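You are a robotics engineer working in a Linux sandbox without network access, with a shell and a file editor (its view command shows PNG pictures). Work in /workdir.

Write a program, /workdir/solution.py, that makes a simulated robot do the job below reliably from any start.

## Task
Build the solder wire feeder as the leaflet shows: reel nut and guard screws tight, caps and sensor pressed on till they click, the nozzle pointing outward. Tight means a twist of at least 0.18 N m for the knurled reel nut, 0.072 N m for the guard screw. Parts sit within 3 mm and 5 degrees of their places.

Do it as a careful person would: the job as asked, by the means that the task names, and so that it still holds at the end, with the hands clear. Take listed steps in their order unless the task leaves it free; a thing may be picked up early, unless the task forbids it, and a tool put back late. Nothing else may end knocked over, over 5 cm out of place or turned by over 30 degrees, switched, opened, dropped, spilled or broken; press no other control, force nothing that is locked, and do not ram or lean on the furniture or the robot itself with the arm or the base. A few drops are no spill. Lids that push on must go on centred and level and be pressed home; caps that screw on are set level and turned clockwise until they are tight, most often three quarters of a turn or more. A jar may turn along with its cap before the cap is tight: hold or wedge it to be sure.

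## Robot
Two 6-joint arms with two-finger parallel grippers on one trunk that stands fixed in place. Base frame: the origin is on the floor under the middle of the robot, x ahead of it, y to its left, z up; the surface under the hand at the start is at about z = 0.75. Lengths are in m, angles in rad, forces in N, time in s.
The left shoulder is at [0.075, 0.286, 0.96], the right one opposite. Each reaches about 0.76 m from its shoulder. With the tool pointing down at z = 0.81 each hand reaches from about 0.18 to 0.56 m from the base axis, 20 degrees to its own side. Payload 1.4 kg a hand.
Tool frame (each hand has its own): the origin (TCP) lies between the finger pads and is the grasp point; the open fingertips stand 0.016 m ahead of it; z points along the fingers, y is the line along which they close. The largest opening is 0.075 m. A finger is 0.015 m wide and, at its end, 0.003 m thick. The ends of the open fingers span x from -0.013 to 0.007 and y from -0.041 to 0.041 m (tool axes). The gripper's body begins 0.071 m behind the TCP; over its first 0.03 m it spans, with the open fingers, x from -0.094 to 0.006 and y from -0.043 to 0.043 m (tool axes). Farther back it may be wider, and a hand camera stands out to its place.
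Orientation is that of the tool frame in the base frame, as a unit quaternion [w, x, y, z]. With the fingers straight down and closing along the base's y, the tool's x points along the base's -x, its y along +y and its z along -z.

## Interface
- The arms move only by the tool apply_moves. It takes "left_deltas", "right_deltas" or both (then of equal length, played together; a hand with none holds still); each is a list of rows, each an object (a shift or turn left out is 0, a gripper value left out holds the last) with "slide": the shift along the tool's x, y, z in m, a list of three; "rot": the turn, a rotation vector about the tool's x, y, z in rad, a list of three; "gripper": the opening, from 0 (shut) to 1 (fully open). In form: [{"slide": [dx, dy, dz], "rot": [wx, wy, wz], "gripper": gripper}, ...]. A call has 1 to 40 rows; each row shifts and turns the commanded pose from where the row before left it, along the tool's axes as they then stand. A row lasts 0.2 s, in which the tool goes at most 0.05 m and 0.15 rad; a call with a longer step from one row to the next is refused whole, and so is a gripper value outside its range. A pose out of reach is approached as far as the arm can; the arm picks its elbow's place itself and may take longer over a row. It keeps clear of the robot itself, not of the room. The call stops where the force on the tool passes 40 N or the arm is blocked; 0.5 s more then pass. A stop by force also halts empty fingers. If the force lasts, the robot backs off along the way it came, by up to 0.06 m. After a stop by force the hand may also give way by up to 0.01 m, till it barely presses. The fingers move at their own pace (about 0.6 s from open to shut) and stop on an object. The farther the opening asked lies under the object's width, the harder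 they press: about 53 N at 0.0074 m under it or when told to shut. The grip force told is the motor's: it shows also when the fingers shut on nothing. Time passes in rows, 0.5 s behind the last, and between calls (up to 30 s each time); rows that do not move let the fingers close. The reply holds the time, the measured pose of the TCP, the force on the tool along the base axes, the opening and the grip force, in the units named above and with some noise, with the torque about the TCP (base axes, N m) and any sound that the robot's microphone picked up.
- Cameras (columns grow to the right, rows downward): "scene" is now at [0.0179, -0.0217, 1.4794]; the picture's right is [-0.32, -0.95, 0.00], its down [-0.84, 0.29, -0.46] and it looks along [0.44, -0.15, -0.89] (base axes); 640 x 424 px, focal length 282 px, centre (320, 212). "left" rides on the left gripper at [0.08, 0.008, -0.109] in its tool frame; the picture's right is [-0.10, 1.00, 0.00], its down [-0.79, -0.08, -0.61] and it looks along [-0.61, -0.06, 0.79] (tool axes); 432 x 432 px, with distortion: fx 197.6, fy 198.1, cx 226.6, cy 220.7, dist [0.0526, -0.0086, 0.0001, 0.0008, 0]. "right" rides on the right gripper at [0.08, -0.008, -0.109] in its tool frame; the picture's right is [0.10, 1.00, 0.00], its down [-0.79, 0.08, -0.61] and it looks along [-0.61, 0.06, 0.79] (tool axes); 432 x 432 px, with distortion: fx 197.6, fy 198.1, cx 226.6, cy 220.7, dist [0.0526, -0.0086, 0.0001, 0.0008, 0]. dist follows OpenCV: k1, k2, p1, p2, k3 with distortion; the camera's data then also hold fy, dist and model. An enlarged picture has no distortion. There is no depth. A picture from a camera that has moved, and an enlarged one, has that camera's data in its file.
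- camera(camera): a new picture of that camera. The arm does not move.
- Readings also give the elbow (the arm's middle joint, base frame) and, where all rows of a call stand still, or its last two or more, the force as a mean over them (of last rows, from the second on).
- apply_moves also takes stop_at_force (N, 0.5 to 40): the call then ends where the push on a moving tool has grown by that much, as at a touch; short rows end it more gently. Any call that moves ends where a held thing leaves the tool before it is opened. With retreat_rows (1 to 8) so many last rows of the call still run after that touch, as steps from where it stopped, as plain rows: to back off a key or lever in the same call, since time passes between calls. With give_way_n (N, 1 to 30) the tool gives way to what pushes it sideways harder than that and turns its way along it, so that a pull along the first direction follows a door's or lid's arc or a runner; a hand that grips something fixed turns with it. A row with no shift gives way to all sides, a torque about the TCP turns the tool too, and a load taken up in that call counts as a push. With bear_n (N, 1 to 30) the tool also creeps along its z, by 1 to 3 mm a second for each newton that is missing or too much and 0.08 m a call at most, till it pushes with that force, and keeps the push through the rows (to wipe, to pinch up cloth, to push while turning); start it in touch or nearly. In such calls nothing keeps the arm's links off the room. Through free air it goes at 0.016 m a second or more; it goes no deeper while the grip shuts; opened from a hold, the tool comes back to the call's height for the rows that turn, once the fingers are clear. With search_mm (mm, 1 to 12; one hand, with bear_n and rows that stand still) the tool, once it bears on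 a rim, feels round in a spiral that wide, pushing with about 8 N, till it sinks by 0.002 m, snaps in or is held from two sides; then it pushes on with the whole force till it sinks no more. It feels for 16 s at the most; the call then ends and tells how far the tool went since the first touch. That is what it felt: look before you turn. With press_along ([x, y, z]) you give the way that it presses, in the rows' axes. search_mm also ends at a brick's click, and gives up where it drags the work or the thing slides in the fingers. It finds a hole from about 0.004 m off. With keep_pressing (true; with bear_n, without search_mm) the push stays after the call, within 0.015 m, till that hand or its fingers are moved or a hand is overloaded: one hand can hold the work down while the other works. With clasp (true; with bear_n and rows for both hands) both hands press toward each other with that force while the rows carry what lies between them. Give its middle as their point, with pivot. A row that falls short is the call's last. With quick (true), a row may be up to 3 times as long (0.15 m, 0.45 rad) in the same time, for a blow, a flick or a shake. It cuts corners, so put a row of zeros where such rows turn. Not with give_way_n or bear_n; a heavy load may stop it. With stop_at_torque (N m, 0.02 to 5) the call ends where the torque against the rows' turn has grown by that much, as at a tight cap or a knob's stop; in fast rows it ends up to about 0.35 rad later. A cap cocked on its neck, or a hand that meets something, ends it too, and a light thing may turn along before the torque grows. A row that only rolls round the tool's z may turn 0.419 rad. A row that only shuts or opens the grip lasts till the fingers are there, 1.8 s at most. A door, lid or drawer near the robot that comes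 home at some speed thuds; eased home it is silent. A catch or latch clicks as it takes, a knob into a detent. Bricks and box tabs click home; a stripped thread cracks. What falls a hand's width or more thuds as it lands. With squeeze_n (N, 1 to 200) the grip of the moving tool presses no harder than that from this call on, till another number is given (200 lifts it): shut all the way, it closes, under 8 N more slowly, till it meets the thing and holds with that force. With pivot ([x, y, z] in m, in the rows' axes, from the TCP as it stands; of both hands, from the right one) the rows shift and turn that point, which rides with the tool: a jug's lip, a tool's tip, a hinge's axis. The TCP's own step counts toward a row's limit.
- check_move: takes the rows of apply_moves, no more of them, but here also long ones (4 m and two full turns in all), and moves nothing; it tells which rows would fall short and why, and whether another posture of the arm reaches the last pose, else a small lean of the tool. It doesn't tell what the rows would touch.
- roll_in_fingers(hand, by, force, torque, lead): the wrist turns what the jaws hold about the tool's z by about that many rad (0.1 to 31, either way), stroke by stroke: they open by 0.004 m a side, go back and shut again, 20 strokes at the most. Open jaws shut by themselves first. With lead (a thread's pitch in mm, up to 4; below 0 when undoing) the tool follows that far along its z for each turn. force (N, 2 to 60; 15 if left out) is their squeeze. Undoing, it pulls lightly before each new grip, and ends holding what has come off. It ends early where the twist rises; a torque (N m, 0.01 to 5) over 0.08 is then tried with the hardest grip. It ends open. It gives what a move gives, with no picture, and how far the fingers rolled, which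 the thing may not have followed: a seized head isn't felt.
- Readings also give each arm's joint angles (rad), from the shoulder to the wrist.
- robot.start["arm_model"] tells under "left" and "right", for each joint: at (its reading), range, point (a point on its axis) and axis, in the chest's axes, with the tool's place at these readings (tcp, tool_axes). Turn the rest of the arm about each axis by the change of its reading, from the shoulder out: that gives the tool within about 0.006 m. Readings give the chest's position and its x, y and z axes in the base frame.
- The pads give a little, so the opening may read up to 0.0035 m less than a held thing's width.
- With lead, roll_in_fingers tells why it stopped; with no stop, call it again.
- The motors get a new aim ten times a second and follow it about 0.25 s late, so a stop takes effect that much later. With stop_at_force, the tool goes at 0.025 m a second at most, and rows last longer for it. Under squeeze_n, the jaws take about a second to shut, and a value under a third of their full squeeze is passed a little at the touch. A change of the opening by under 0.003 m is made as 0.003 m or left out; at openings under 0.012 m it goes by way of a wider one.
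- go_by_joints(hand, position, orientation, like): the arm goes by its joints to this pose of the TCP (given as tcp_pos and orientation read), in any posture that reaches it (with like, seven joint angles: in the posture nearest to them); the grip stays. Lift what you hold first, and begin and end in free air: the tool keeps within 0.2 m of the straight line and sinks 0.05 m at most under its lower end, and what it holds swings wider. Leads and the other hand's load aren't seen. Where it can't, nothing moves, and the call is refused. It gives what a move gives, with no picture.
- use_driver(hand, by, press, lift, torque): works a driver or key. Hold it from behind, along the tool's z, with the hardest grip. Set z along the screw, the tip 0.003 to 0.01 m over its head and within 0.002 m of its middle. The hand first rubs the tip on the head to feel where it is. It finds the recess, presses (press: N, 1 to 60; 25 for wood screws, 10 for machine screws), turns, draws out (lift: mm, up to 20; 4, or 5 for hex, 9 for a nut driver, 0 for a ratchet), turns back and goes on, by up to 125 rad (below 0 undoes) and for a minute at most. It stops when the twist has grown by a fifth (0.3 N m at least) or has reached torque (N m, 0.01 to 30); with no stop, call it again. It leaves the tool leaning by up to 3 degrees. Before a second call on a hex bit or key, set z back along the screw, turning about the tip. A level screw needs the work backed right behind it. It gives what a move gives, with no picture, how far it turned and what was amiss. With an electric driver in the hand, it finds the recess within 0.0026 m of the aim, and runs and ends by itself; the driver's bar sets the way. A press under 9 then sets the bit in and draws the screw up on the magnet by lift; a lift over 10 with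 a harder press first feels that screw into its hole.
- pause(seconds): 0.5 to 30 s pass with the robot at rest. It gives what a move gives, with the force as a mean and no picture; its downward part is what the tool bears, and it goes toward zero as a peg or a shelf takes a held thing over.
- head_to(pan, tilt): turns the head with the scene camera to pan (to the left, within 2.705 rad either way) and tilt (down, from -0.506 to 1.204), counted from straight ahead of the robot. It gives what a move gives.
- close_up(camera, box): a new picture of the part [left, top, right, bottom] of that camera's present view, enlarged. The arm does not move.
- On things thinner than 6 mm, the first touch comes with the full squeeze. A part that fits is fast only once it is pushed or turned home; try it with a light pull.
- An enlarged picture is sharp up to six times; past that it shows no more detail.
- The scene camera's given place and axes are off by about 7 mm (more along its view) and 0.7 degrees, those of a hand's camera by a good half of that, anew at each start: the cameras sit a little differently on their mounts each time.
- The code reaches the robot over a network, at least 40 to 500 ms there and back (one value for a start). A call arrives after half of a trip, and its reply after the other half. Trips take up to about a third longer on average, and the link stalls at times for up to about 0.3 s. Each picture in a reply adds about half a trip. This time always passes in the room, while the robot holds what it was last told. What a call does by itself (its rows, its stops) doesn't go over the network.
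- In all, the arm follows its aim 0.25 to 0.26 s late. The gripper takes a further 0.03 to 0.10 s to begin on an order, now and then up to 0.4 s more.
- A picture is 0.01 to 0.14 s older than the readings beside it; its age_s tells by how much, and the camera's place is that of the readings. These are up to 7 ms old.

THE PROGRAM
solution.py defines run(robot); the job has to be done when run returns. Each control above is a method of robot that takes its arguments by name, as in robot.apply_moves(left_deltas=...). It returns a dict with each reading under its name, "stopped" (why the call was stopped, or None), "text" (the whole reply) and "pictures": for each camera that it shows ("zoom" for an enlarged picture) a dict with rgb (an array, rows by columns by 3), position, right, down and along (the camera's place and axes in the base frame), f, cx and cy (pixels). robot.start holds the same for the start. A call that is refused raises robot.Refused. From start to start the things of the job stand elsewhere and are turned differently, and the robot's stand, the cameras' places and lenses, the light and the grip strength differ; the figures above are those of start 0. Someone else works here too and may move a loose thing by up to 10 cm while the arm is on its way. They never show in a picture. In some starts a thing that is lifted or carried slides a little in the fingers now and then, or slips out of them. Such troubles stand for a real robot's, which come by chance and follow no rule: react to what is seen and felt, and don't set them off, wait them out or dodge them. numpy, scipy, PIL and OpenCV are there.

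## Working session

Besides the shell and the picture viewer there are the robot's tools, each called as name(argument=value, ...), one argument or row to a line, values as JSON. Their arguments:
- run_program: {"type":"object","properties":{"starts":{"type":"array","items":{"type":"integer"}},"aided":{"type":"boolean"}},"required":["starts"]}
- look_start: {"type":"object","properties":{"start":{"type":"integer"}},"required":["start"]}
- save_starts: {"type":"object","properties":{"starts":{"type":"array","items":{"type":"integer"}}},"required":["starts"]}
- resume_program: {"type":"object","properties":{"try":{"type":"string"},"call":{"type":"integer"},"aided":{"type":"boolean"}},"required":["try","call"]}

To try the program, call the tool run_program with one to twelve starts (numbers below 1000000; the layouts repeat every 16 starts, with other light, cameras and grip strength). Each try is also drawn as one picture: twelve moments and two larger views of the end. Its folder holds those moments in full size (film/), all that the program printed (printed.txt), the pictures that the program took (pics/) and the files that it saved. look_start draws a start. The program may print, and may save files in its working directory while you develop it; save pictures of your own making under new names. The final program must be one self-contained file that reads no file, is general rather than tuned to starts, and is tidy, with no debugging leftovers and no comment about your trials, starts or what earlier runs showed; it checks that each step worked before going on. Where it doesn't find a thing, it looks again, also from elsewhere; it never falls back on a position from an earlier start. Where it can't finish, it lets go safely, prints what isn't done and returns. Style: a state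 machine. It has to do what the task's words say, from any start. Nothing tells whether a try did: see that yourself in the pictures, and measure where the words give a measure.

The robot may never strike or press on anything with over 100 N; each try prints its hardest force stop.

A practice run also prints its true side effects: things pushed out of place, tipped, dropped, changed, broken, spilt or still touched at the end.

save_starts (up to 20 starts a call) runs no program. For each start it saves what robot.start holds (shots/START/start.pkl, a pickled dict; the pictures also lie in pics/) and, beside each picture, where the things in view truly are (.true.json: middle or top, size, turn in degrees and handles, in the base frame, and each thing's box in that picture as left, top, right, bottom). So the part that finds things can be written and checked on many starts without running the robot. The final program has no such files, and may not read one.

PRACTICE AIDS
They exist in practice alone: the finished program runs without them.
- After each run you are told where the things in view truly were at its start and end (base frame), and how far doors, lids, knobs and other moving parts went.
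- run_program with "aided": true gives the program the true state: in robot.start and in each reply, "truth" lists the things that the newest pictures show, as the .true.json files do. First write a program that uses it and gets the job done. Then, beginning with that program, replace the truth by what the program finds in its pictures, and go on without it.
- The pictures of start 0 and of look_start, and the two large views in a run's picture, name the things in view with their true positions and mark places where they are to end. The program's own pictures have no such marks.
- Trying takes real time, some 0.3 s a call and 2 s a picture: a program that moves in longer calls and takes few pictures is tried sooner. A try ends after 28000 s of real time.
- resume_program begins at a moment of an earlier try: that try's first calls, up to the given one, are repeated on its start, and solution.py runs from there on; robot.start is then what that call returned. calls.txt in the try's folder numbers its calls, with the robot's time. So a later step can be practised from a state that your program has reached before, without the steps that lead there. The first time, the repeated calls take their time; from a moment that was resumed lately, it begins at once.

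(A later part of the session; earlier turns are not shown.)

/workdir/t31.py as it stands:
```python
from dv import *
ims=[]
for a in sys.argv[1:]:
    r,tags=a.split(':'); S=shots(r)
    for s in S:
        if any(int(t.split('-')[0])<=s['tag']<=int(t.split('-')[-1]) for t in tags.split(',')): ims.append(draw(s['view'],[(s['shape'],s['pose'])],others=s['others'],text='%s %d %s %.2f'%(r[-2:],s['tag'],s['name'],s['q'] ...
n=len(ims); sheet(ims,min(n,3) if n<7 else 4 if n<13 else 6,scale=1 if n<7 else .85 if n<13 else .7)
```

run_program(
  starts=[64,67,68,69],
  aided=true,
)

```text
start 64: the program ran to its end; ended at 1395 s after 608 calls; force stops 0; side effects: none; picture: runs/033_start64/film.png
truly, at the start (base frame, m): feeder chassis middle [0.345, -0.157, 0.806], turned 57.0 degrees; brake disc middle [0.265, 0.023, 0.754], turned 34.0 degrees; solder wire reel middle [0.506, -0.242, 0.768], turned 106.0 degrees; reel collar middle [0.51, -0.09, 0.755], turned -80.0 degrees; drive roller middle [0.202, -0.263, 0.756], turned 149.0 degrees; pinch roller middle [0.199, -0.191, 0.756], turned 81.0 degrees; inlet guide middle [0.296, 0.139, 0.764], turned -72.0 degrees; outlet nozzle middle [0.316, 0.088, 0.764], turned 99.0 degrees; roller guard middle [0.359, -0.509, 0.754], turned -161.0 degrees; knurled reel nut middle [0.421, 0.032, 0.757], turned 78.0 degrees; roller cap middle [0.277, -0.313, 0.755], turned 87.0 degrees; roller cap middle [0.362, -0.398, 0.755], turned 100.0 degrees; wire sensor middle [0.507, 0.018, 0.758], turned 120.0 degrees; guard screw middle [0.318, -0.531, 0.753], turned 127.0 degrees; guard screw middle [0.338, -0.341, 0.753], turned 145.0 degrees; electric cross screwdriver middle [0.514, -0.37, 0.909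], turned -90.0 degrees
truly, at the end (base frame, m): feeder chassis middle [0.344, -0.157, 0.806], turned 57.0 degrees; brake disc middle [0.303, -0.221, 0.802], turned 32.0 degrees; solder wire reel middle [0.303, -0.221, 0.824], turned 59.0 degrees; reel collar middle [0.303, -0.221, 0.847], turned 173.0 degrees; drive roller middle [0.359, -0.112, 0.806], turned 176.0 degrees; pinch roller middle [0.199, -0.191, 0.756], turned 81.0 degrees; inlet guide middle [0.35, -0.149, 0.802], turned -123.0 degrees; outlet nozzle middle [0.397, -0.078, 0.802], turned 57.0 degrees; roller guard middle [0.37, -0.119, 0.83], turned -123.0 degrees; knurled reel nut middle [0.303, -0.221, 0.866], turned 0.0 degrees; wire sensor middle [0.331, -0.177, 0.807], turned 57.0 degrees; cross screwdriver middle [0.515, -0.453, 0.851], turned -90.0 degrees; electric cross screwdriver middle [0.514, -0.37, 0.909], turned -90.0 degrees; way bar (green end pushed in: it drives in; red: o middle [0.509, -0.37, 0.858], slid to 0.005 (shut -0.005, open 0.005); electric cross screwdriver shaft middle [0.515, -0.37, 0.805], turned to -0.0 degrees (shut 0.0, open 360.0)
truly, parts that move: way bar (green end pushed in: it drives in; red: o slides from -5 (shut) to 5 (open) mm: 5 at the start, 5 to 5 on the way, 5 at the end; electric cross screwdriver shaft turns from 0 (shut) to 360 (open) degrees: -0 at the start, -0 to -0 on the way, -0 at the end
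["the pinch roller can't be reached"] left 0 calls 608 sim 1395s real 2499s

start 67: the program ran to its end; ended at 1164 s after 494 calls; force stops 0; side effects: none; picture: runs/033_start67/film.png
truly, at the start (base frame, m): feeder chassis middle [0.445, -0.145, 0.806], turned -1.0 degrees; brake disc middle [0.354, 0.034, 0.754], turned 12.0 degrees; solder wire reel middle [0.484, 0.037, 0.768], turned 86.0 degrees; reel collar middle [0.359, -0.037, 0.755], turned -1.0 degrees; drive roller middle [0.296, -0.375, 0.756], turned -90.0 degrees; pinch roller middle [0.494, -0.229, 0.756], turned 65.0 degrees; inlet guide middle [0.456, 0.246, 0.764], turned -26.0 degrees; outlet nozzle middle [0.539, 0.154, 0.764], turned 64.0 degrees; roller guard middle [0.241, -0.409, 0.754], turned -5.0 degrees; knurled reel nut middle [0.269, -0.009, 0.757], turned 165.0 degrees; roller cap middle [0.362, -0.265, 0.755], turned -124.0 degrees; roller cap middle [0.422, -0.433, 0.755], turned -102.0 degrees; wire sensor middle [0.368, 0.105, 0.758], turned 51.0 degrees; guard screw middle [0.224, -0.17, 0.753], turned 109.0 degrees; guard screw middle [0.413, 0.051, 0.753], turned 123.0 degrees; electric cross screwdriver middle [0.514, -0.32, 0.909], turned -90.0 degrees
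truly, at the end (base frame, m): feeder chassis middle [0.445, -0.146, 0.806], turned -1.0 degrees; brake disc middle [0.369, -0.144, 0.802], turned -4.0 degrees; solder wire reel middle [0.369, -0.145, 0.824], turned 71.0 degrees; reel collar middle [0.369, -0.145, 0.847], turned -135.0 degrees; pinch roller middle [0.491, -0.158, 0.806], turned -151.0 degrees; inlet guide middle [0.455, -0.146, 0.802], turned 179.0 degrees; outlet nozzle middle [0.54, -0.147, 0.802], turned -1.0 degrees; roller guard middle [0.491, -0.146, 0.83], turned -1.0 degrees; knurled reel nut middle [0.369, -0.145, 0.866], turned 176.0 degrees; roller cap middle [0.491, -0.134, 0.817], turned -124.0 degrees; wire sensor middle [0.421, -0.145, 0.807], turned 0.0 degrees; guard screw middle [0.491, -0.11, 0.834], turned -5.0 degrees; guard screw middle [0.49, -0.182, 0.834], turned -63.0 degrees; cross screwdriver middle [0.515, -0.403, 0.851], turned -90.0 degrees; electric cross screwdriver middle [0.514, -0.32, 0.909], turned -90.0 degrees; way bar (green end pushed in: it drives in; red: o middle [0.509, -0.32, 0.858], slid to 0.005 (shut -0.005, open 0.005)
truly, parts that move: way bar (green end pushed in: it drives in; red: o slides from -5 (shut) to 5 (open) mm: 5 at the start, 5 to 5 on the way, 5 at the end; electric cross screwdriver shaft turns from 0 (shut) to 360 (open) degrees: -0 at the start, -0 to -0 on the way, -0 at the end
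[] left 0 calls 494 sim 1164s real 2207s

start 68: the program ran to its end; ended at 1187 s after 507 calls; force stops 0; side effects: none; picture: runs/033_start68/film.png
truly, at the start (base frame, m): feeder chassis middle [0.445, -0.212, 0.806], turned -90.0 degrees; brake disc middle [0.309, -0.224, 0.754], turned 178.0 degrees; solder wire reel middle [0.581, -0.057, 0.768], turned 80.0 degrees; reel collar middle [0.442, 0.004, 0.755], turned 77.0 degrees; drive roller middle [0.484, -0.528, 0.756], turned -147.0 degrees; pinch roller middle [0.363, -0.235, 0.756], turned 39.0 degrees; inlet guide middle [0.266, -0.168, 0.764], turned 122.0 degrees; outlet nozzle middle [0.584, -0.273, 0.764], turned -138.0 degrees; roller guard middle [0.382, -0.392, 0.754], turned 85.0 degrees; knurled reel nut middle [0.491, -0.053, 0.757], turned 109.0 degrees; roller cap middle [0.326, -0.285, 0.755], turned 57.0 degrees; roller cap middle [0.286, -0.609, 0.755], turned -139.0 degrees; wire sensor middle [0.358, -0.023, 0.758], turned 53.0 degrees; electric cross screwdriver middle [0.564, -0.42, 0.909], turned -90.0 degrees; way bar (green end pushed in: it drives in; red: o middle [0.559, -0.42, 0.858], slid to 0.005 (shut -0.005, open 0.005); electric cross screwdriver shaft middle [0.565, -0.42, 0.805], turned to -0.0 degrees (shut 0.0, open 360.0)
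truly, at the end (base frame, m): feeder chassis middle [0.445, -0.212, 0.806], turned -90.0 degrees; brake disc middle [0.446, -0.136, 0.802], turned 148.0 degrees; solder wire reel middle [0.445, -0.136, 0.824], turned 110.0 degrees; reel collar middle [0.445, -0.137, 0.847], turned -118.0 degrees; drive roller middle [0.457, -0.258, 0.806], turned -30.0 degrees; pinch roller middle [0.433, -0.258, 0.806], turned -80.0 degrees; inlet guide middle [0.445, -0.222, 0.802], turned 90.0 degrees; outlet nozzle middle [0.445, -0.308, 0.802], turned -91.0 degrees; roller guard middle [0.445, -0.258, 0.83], turned 89.0 degrees; knurled reel nut middle [0.445, -0.136, 0.866], turned 75.0 degrees; roller cap middle [0.457, -0.258, 0.817], turned 116.0 degrees; wire sensor middle [0.445, -0.188, 0.807], turned 90.0 degrees; guard screw middle [0.409, -0.258, 0.834], turned -87.0 degrees; guard screw middle [0.481, -0.258, 0.834], turned 39.0 degrees; electric cross screwdriver middle [0.564, -0.42, 0.909], turned -90.0 degrees; cross screwdriver middle [0.565, -0.503, 0.851], turned -90.0 degrees
truly, parts that move: way bar (green end pushed in: it drives in; red: o slides from -5 (shut) to 5 (open) mm: 5 at the start, 5 to 5 on the way, 5 at the end; electric cross screwdriver shaft turns from 0 (shut) to 360 (open) degrees: -0 at the start, -0 to -0 on the way, -0 at the end
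[] left 0 calls 507 sim 1187s real 2194s

start 69: the program ran to its end; ended at 1060 s after 492 calls; force stops 0; side effects: none; picture: runs/033_start69/film.png
truly, at the start (base frame, m): feeder chassis middle [0.462, -0.236, 0.806], turned 10.0 degrees; brake disc middle [0.435, -0.024, 0.754], turned 148.0 degrees; solder wire reel middle [0.26, -0.129, 0.768], turned 53.0 degrees; reel collar middle [0.307, -0.284, 0.755], turned -88.0 degrees; drive roller middle [0.295, -0.211, 0.756], turned 140.0 degrees; pinch roller middle [0.341, -0.378, 0.756], turned 52.0 degrees; inlet guide middle [0.486, 0.161, 0.764], turned 148.0 degrees; outlet nozzle middle [0.564, -0.125, 0.764], turned -31.0 degrees; roller guard middle [0.274, -0.545, 0.754], turned -40.0 degrees; knurled reel nut middle [0.413, -0.134, 0.757], turned -163.0 degrees; roller cap middle [0.408, -0.463, 0.755], turned -58.0 degrees; roller cap middle [0.369, -0.424, 0.755], turned -44.0 degrees; wire sensor middle [0.344, -0.135, 0.758], turned 97.0 degrees; electric cross screwdriver middle [0.514, -0.37, 0.909], turned -90.0 degrees; way bar (green end pushed in: it drives in; red: o middle [0.509, -0.37, 0.858], slid to 0.005 (shut -0.005, open 0.005); electric cross screwdriver shaft middle [0.515, -0.37, 0.805], turned to -0.0 degrees (shut 0.0, open 360.0)
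truly, at the end (base frame, m): feeder chassis middle [0.462, -0.236, 0.806], turned 10.0 degrees; brake disc middle [0.387, -0.25, 0.802], turned 127.0 degrees; solder wire reel middle [0.386, -0.25, 0.824], turned 2.0 degrees; reel collar middle [0.386, -0.249, 0.847], turned -48.0 degrees; drive roller middle [0.505, -0.215, 0.806], turned -170.0 degrees; pinch roller middle [0.509, -0.239, 0.806], turned -118.0 degrees; inlet guide middle [0.472, -0.234, 0.802], turned 11.0 degrees; outlet nozzle middle [0.555, -0.218, 0.802], turned 10.0 degrees; roller guard middle [0.507, -0.227, 0.83], turned 10.0 degrees; knurled reel nut middle [0.387, -0.249, 0.866], turned 151.0 degrees; wire sensor middle [0.438, -0.24, 0.807], turned -170.0 degrees; guard screw middle [0.5, -0.192, 0.834], turned -159.0 degrees; guard screw middle [0.513, -0.263, 0.834], turned 36.0 degrees; cross screwdriver middle [0.515, -0.453, 0.851], turned -90.0 degrees; electric cross screwdriver middle [0.514, -0.37, 0.909], turned -90.0 degrees; way bar (green end pushed in: it drives in; red: o middle [0.509, -0.37, 0.858], slid to 0.005 (shut -0.005, open 0.005)
truly, parts that move: way bar (green end pushed in: it drives in; red: o slides from -5 (shut) to 5 (open) mm: 5 at the start, 5 to 5 on the way, 5 at the end; electric cross screwdriver shaft turns from 0 (shut) to 360 (open) degrees: -0 at the start, -0 to -0 on the way, -0 at the end
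[] left 0 calls 492 sim 1060s real 2172s
```

```bash
cd /workdir; for r in 64 67 68 69; do echo; echo == $r; python lg.py 033_start$r; done
```

```text
== 64
 SURVEY@6 S
30 52s pinch roller 11.9 r-13>0 SNATCH 6 DOUBT@33 SURVEY@33 S
44 100s pinch roller 11.9 r-13>0 SNATCH 6 DOUBT@46 SURVEY@46 ['pinch roller'] S ['pinch roller'] S ['pinch roller'] S ['pinch roller'] S lying0.36@66 ['pinch roller'] S ['pinch roller'] S S DOUBT@70 SURVEY@70 ['pinch roller'] S ['pinch roller'] S ['pinch roller'] S ['pinch roller'] S ['pinch roller'] S ['pinch roller'] S ['pinch roller'] S lying0.08@96 ['pinch roller'] S ['pinch roller'] S ['pinch roller'] S ['pinch roller'] S ['pinch roller'] S ['pinch roller'] S lying0.02@113 lying0.23@113 ['pinch roller'] S ['pinch roller'] S ['pinch roller'] S ['pinch roller'] S ['pinch roller'] S ['pinch roller'] S ['pinch roller'] S ['pinch roller'] S ['pinch roller'] S ['pinch roller'] S ['pinch roller'] S ['pinch roller'] S ['pinch roller'] S ['pinch roller'] S ['pinch roller'] S lying0.00@145 ['pinch roller'] S ['pinch roller'] S ['pinch roller'] S lying0.03@151 lying0.11@151 ['pinch roller'] S ['pinch roller'] S ['pinch roller'] S ['pinch roller'] S ['pinch roller'] S ['pinch roller'] S ['pinch roller'] S ['pinch roller'] S lying0.00@168 lying0.11@168 ['pinch roller'] S lying0.05@171 lying0.09@171 ['pinch roller'] S ['pinch roller'] S lying0.01@175 S TROUBLE the pinch roller can't be reached GIVE_UP@175
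175 504s drive roller 3.7 r-20>-20 stage [270 -400]
191 538s drive roller 0.2 r0>0 e[0.5 -0.3 0.3] I
211 568s roller cap 0.1 r0>0 e[0.8 0.4 -1.1] I snap18
239 620s roller cap 0.5 r0>0 e[0.5 -0.1 -0.8] I snap18
261 660s sensor 6.8 l28>28 stage [384.5 200.5]
280 701s sensor 3.7 l-30>47 stage [330 -0]
298 738s sensor 0.0 r0>0 e[-0.1 -0.3 -0.1] I snap18
321 779s inlet guide 1.2 r10>10 e[1 -0.2 -0.1] I
337 810s nozzle 0.5 r0>0 e[1.1 0 -1] I
357 845s guard 0.2 r-10>-10 lying0.04@359 lying0.00@359 lying0.00@359 DOUBT@359 SURVEY@359 S
370 862s guard 0.1 r0>0 e[0.3 -0.5 -0.6] I
392 918s guard screw 1.7 r-30>49 lying0.48@399 lying0.18@399 P[-0.7 0.1 -0.5] e[-0.7 -0.7 0.7] I d3.2 TRUE [-0.1 0.2 5] tilt 0 yaw 2
426 985s guard screw 4.2 r10>10 stage [321.4 -37.7] lying0.59@428 lying0.34@428 lying0.56@434 lying0.42@434
444 1030s guard screw 1.5 r-30>49 lying0.59@453 lying0.32@453 P[10.1 -0.9 -2.3] P[9.4 -0.3 -4.7] P[-0.9 0.2 -0.3] seat0.74/-0.1 e[0 0.3 -0.5] I d3.2 TRUE [-0.1 -0.2 5] tilt 0 yaw -6
481 1089s FASTEN right 200 0 (1 strokes 200)
493 1139s FASTEN right 200 0 (1 strokes 200)
504 1172s brake disc 0.7 r10>10 e[1.1 0.2 0.2] I
526 1209s reel 0.2 r0>0 e[-2.3 -0.1 0.2] I
547 1248s collar 0.6 r0>0 e[0.7 -0.7 0.3] I
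570 1292s reel nut 0.3 r0>0 e[-0.2 0.2 0.7] I pull24.0 TRUE [0 -0.5 6.5] tilt 0 yaw -7
598 1351s FASTEN right 200 0 (1 strokes 200) The feeder is built.

== 67
 SURVEY@6 S
29 53s pinch roller 7.3 r38>0 SNATCH 0
32 93s pinch roller 8.0 r41>0 SNATCH 7 SET_ASIDE@41
48 135s pinch roller 0.3 r0>0 e[-0.7 0 -0.5] I
70 172s drive roller 0.3 r0>0 e[-0.8 0.8 1.1] I
93 222s roller cap 0.2 r10>10 e[0.7 -0.2 -1] I snap18
119 278s roller cap 0.3 r10>10 e[-0.7 -0.3 1.2] I snap18
142 322s sensor 4.3 r44>-30 stage [280 -250]
160 366s sensor 0.2 r0>0 e[0.3 0 0.5] I snap18
180 402s inlet guide 2.4 l44>44 e[0.5 0.3 -1.2] I seat0.74/-0.9
201 451s nozzle 3.7 l0>0 stage [302 118.7]
217 486s nozzle 1.0 r20>20 e[1.1 -0.3 -0.1] I
235 528s guard 1.7 r0>0
237 539s guard 3.2 r-20>-20 stage [310 -440]
254 573s guard 0.2 r0>0 e[-0.1 -0.2 -0.4] I
277 620s guard screw 1.9 l-10>69 lying0.56@285 lying0.29@285 P[-0.8 0 -0.2] REPLAN@298 e[-0.1 -0.4 -0.1] I d4.6 TRUE [-0.4 -0.2 5] tilt 0 yaw 3
316 707s guard screw 6.5 r-12>0 SNATCH 1 SET_ASIDE@328
335 760s guard screw 1.5 r-30>49 lying0.52@342 lying0.32@342 P[-0.9 0.1 -0.5] e[-0.2 -0.1 0.7] I d4.1 TRUE [-0.6 -0.2 5] tilt 0 yaw 2
366 815s FASTEN right 200 0 (1 strokes 200)
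377 868s FASTEN right 200 10 (1 strokes 200)
389 908s brake disc 0.3 r10>10 e[2.4 -0.3 0.8] I
412 951s reel 0.9 r20>20 e[1.7 -0.4 1.1] I
432 995s collar 0.3 r0>0 e[0 -0.5 1.3] I
456 1050s reel nut 0.1 r0>0 e[1 -0.2 -0.7] I pull18.5 TRUE [0 -0.3 6.5] tilt 0 yaw 1
483 1116s FASTEN right 200 0 (1 strokes 199) The feeder is built.

== 68
 SURVEY@6 S
29 58s pinch roller 0.5 r0>0 e[1 0 -0.4] I
52 137s drive roller 0.8 r-10>-10 e[1.1 -1 -0.5] I
76 188s roller cap 0.2 r10>10 e[1.9 -0.4 -2.1] I snap18
101 238s roller cap 0.3 r10>10 e[-0.4 0.1 0.3] I snap18
123 284s sensor 4.0 l-30>47 stage [310 -0]
142 331s sensor 0.1 r0>0 e[0 -0.3 0.2] I snap18
166 380s inlet guide 0.6 r-10>-10 e[1.3 -0.8 -1.8] I e[1.1 -0.3 -2.3] I e[1 -0.7 -1.7] I e[1.4 -0.7 -1.6] I e[1.1 0 -1.6] I
214 474s nozzle 0.8 r20>20 e[-0.4 -0.1 -0.7] I
234 515s guard 0.2 r10>10 e[0.5 -0.6 -0.8] I
256 562s guard screw 4.1 r28>-51 lying0.01@258 lying0.00@258 DOUBT@258 SURVEY@258 ['guard screw'] S lying0.37@271 S
271 601s guard screw 4.3 r10>10 stage [383.9 -46.8] lying0.23@278
291 645s guard screw 1.3 r-30>49 lying0.47@293 lying0.52@298 lying0.33@298 P[-0.5 0.1 0] e[-0.8 0.2 0.2] I d4.3 TRUE [0 0 5] tilt 0 yaw 1
321 707s guard screw 5.9 r23>0 SNATCH 12 SET_ASIDE@333
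340 762s guard screw 2.8 r35>-44 lying0.55@342 lying0.34@342 P[1.6 -0.1 0] e[-0.9 0.3 0.5] I d4.2 TRUE [0 0 5] tilt 0 yaw 6
372 821s FASTEN right 200 0 (1 strokes 199)
384 877s FASTEN right 200 0 (1 strokes 199)
395 913s brake disc 0.3 r10>10 e[0 0.1 -0.1] I
417 955s reel 1.1 r28>28 e[0.8 -0.5 -1.2] I
441 1005s collar 0.6 r0>0 e[0.9 0.4 -0.1] I
467 1066s reel nut 0.3 r0>0 e[0.4 -0.3 -0.2] I pull16.2 TRUE [0 0 6.5] tilt 0 yaw 4
494 1136s FASTEN right 200 0 (1 strokes 199) The feeder is built.

== 69
 SURVEY@6 S
30 48s pinch roller 0.3 r-10>-10 e[-0.3 -0.1 -0.2] I
53 121s drive roller 0.5 r0>0 e[-0.9 0.5 0.2] I
76 158s roller cap 0.4 r0>0 e[0.6 -0.2 1.1] I snap18
99 202s roller cap 0.4 r0>0 e[1.3 0 -0.9] I snap18
125 246s sensor 6.6 r0>0 stage [298.1 10.8]
142 282s sensor 3.8 r44>-30 stage [300 0]
159 316s sensor 0.0 r0>0 e[0.3 -0.4 0] I e[0.5 0.1 -0.2] I snap18
187 363s inlet guide 2.3 r35>35 e[0.8 0.1 -1.1] I
206 402s nozzle 0.9 r20>20 e[0.7 1.1 -0.1] I
225 437s guard 0.3 r-10>-10 e[-1.5 1.2 -1.3] I
249 484s guard screw 1.2 r-30>49 lying0.52@256 lying0.26@256 P[1.1 0.1 -1.3] e[0 1.2 0.7] I d3.2 TRUE [0.5 0.4 5] tilt 0 yaw 1
281 544s guard screw 1.8 r28>-51 P[0.6 0.2 -1.9] e[-1.2 0.7 -0.8] I d1.1 P[-0.6 0.1 -0.5] e[-0.4 0.7 0.3] I d-0.4 P[-0.3 0 0.2] e[-0.6 0.9 -0.5] I d-0.3 P[-0.2 0 0] REPLAN@336 e[-0.2 1.7 -0.1] I d1.2 P[0.1 0 0.2] e[-0.7 0.9 0.1] I d2.5 TRUE [-0.9 0.7 5] tilt 0 yaw 0
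368 749s FASTEN right 160 20 (1 strokes 160)
380 796s FASTEN right 200 0 (1 strokes 200)
393 836s brake disc 0.2 r10>10 e[0 0.2 0.4] I
416 875s reel 0.1 r0>0 e[0.6 -0.5 0.4] I
434 913s collar 0.7 r-10>-10 e[0.3 -2.2 -0.3] I
456 956s reel nut 0.0 r0>0 e[1.5 0.2 0] I pull18.2 TRUE [-0.1 0.2 6.5] tilt 0 yaw -5
482 1016s FASTEN right 200 0 (1 strokes 199) The feeder is built.
```

```bash
cd /workdir; export OMP_NUM_THREADS=1; python lg.py 033_start64 28 72 | grep -v stock | cut -c1-200; python t31.py 033_start64:31-33,45-46,66-70
```

```text
28 chassis left 0.93 2110 [-0.7 -0.5 -0.4] [-1.3 -1.4 0]
30 chassis left 0.94 2333 [0.4 0.2 -0.4] [-0.1 0.3 -0.1]
30 TAKE_STOCK 
30 cpu 39s
30 SEARCH 
30 PICK pinch roller [199.5 -193.7 749] cost 11.9 right tilt -13>0 SNATCH 6
33 lying pinch roller 0.75 [-3.3 -0.9 1.1] [-0.1 0.5 0]
33 DOUBT 
33 SURVEY 
44 TAKE_STOCK 
44 cpu 45s
44 SEARCH 
44 PICK pinch roller [199.5 -193.7 749] cost 11.9 right tilt -13>0 SNATCH 6
46 lying pinch roller 0.73 [-3.7 -0.7 1.1] [-0.2 0.6 0]
46 DOUBT 
46 SURVEY 
57 TAKE_STOCK 
57 cpu 36s
57 SEARCH 
60 SEARCH 
62 SEARCH 
64 SEARCH 
66 lying pinch roller 0.36 [-1.7 -7.3 0.2] [0 0 84.7]
66 SEARCH 
68 SEARCH 
70 lying pinch roller 0.89 [-1.7 8.5 1.4] [-0.1 0 0]
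70 SEARCH 
70 DOUBT 
70 SURVEY 
```

View /workdir/tmp/a.png

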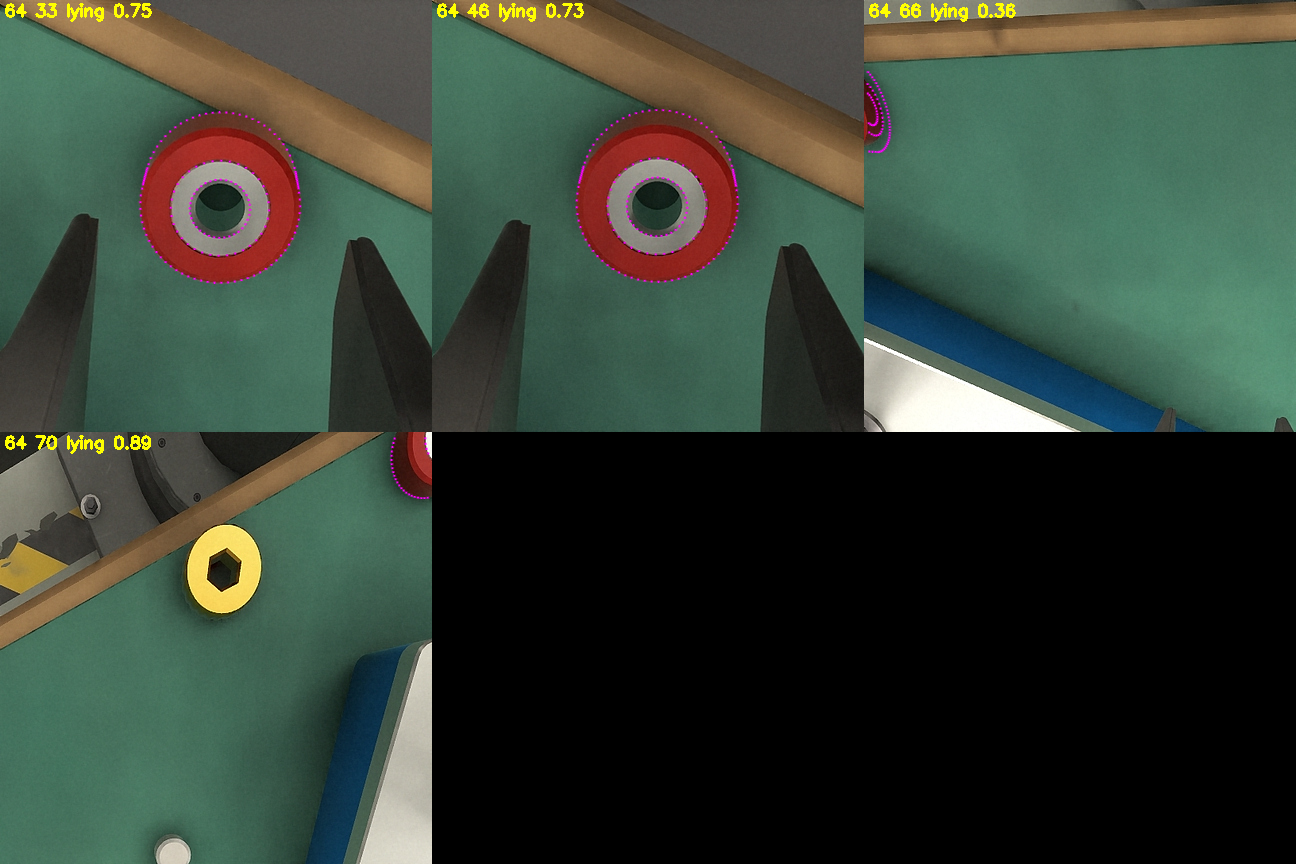

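```bash
cd /workdir; wc -l src/*
```

```text
    94 src/a_geom.py
   115 src/b_shape.py
    99 src/base0.py
   220 src/c_view.py
   199 src/d_models.py
   238 src/e_find.py
   305 src/f_arm.py
   157 src/g_room.py
   242 src/h_plan.py
   243 src/i_cell.py
   497 src/j_job.py
  2409 total
```

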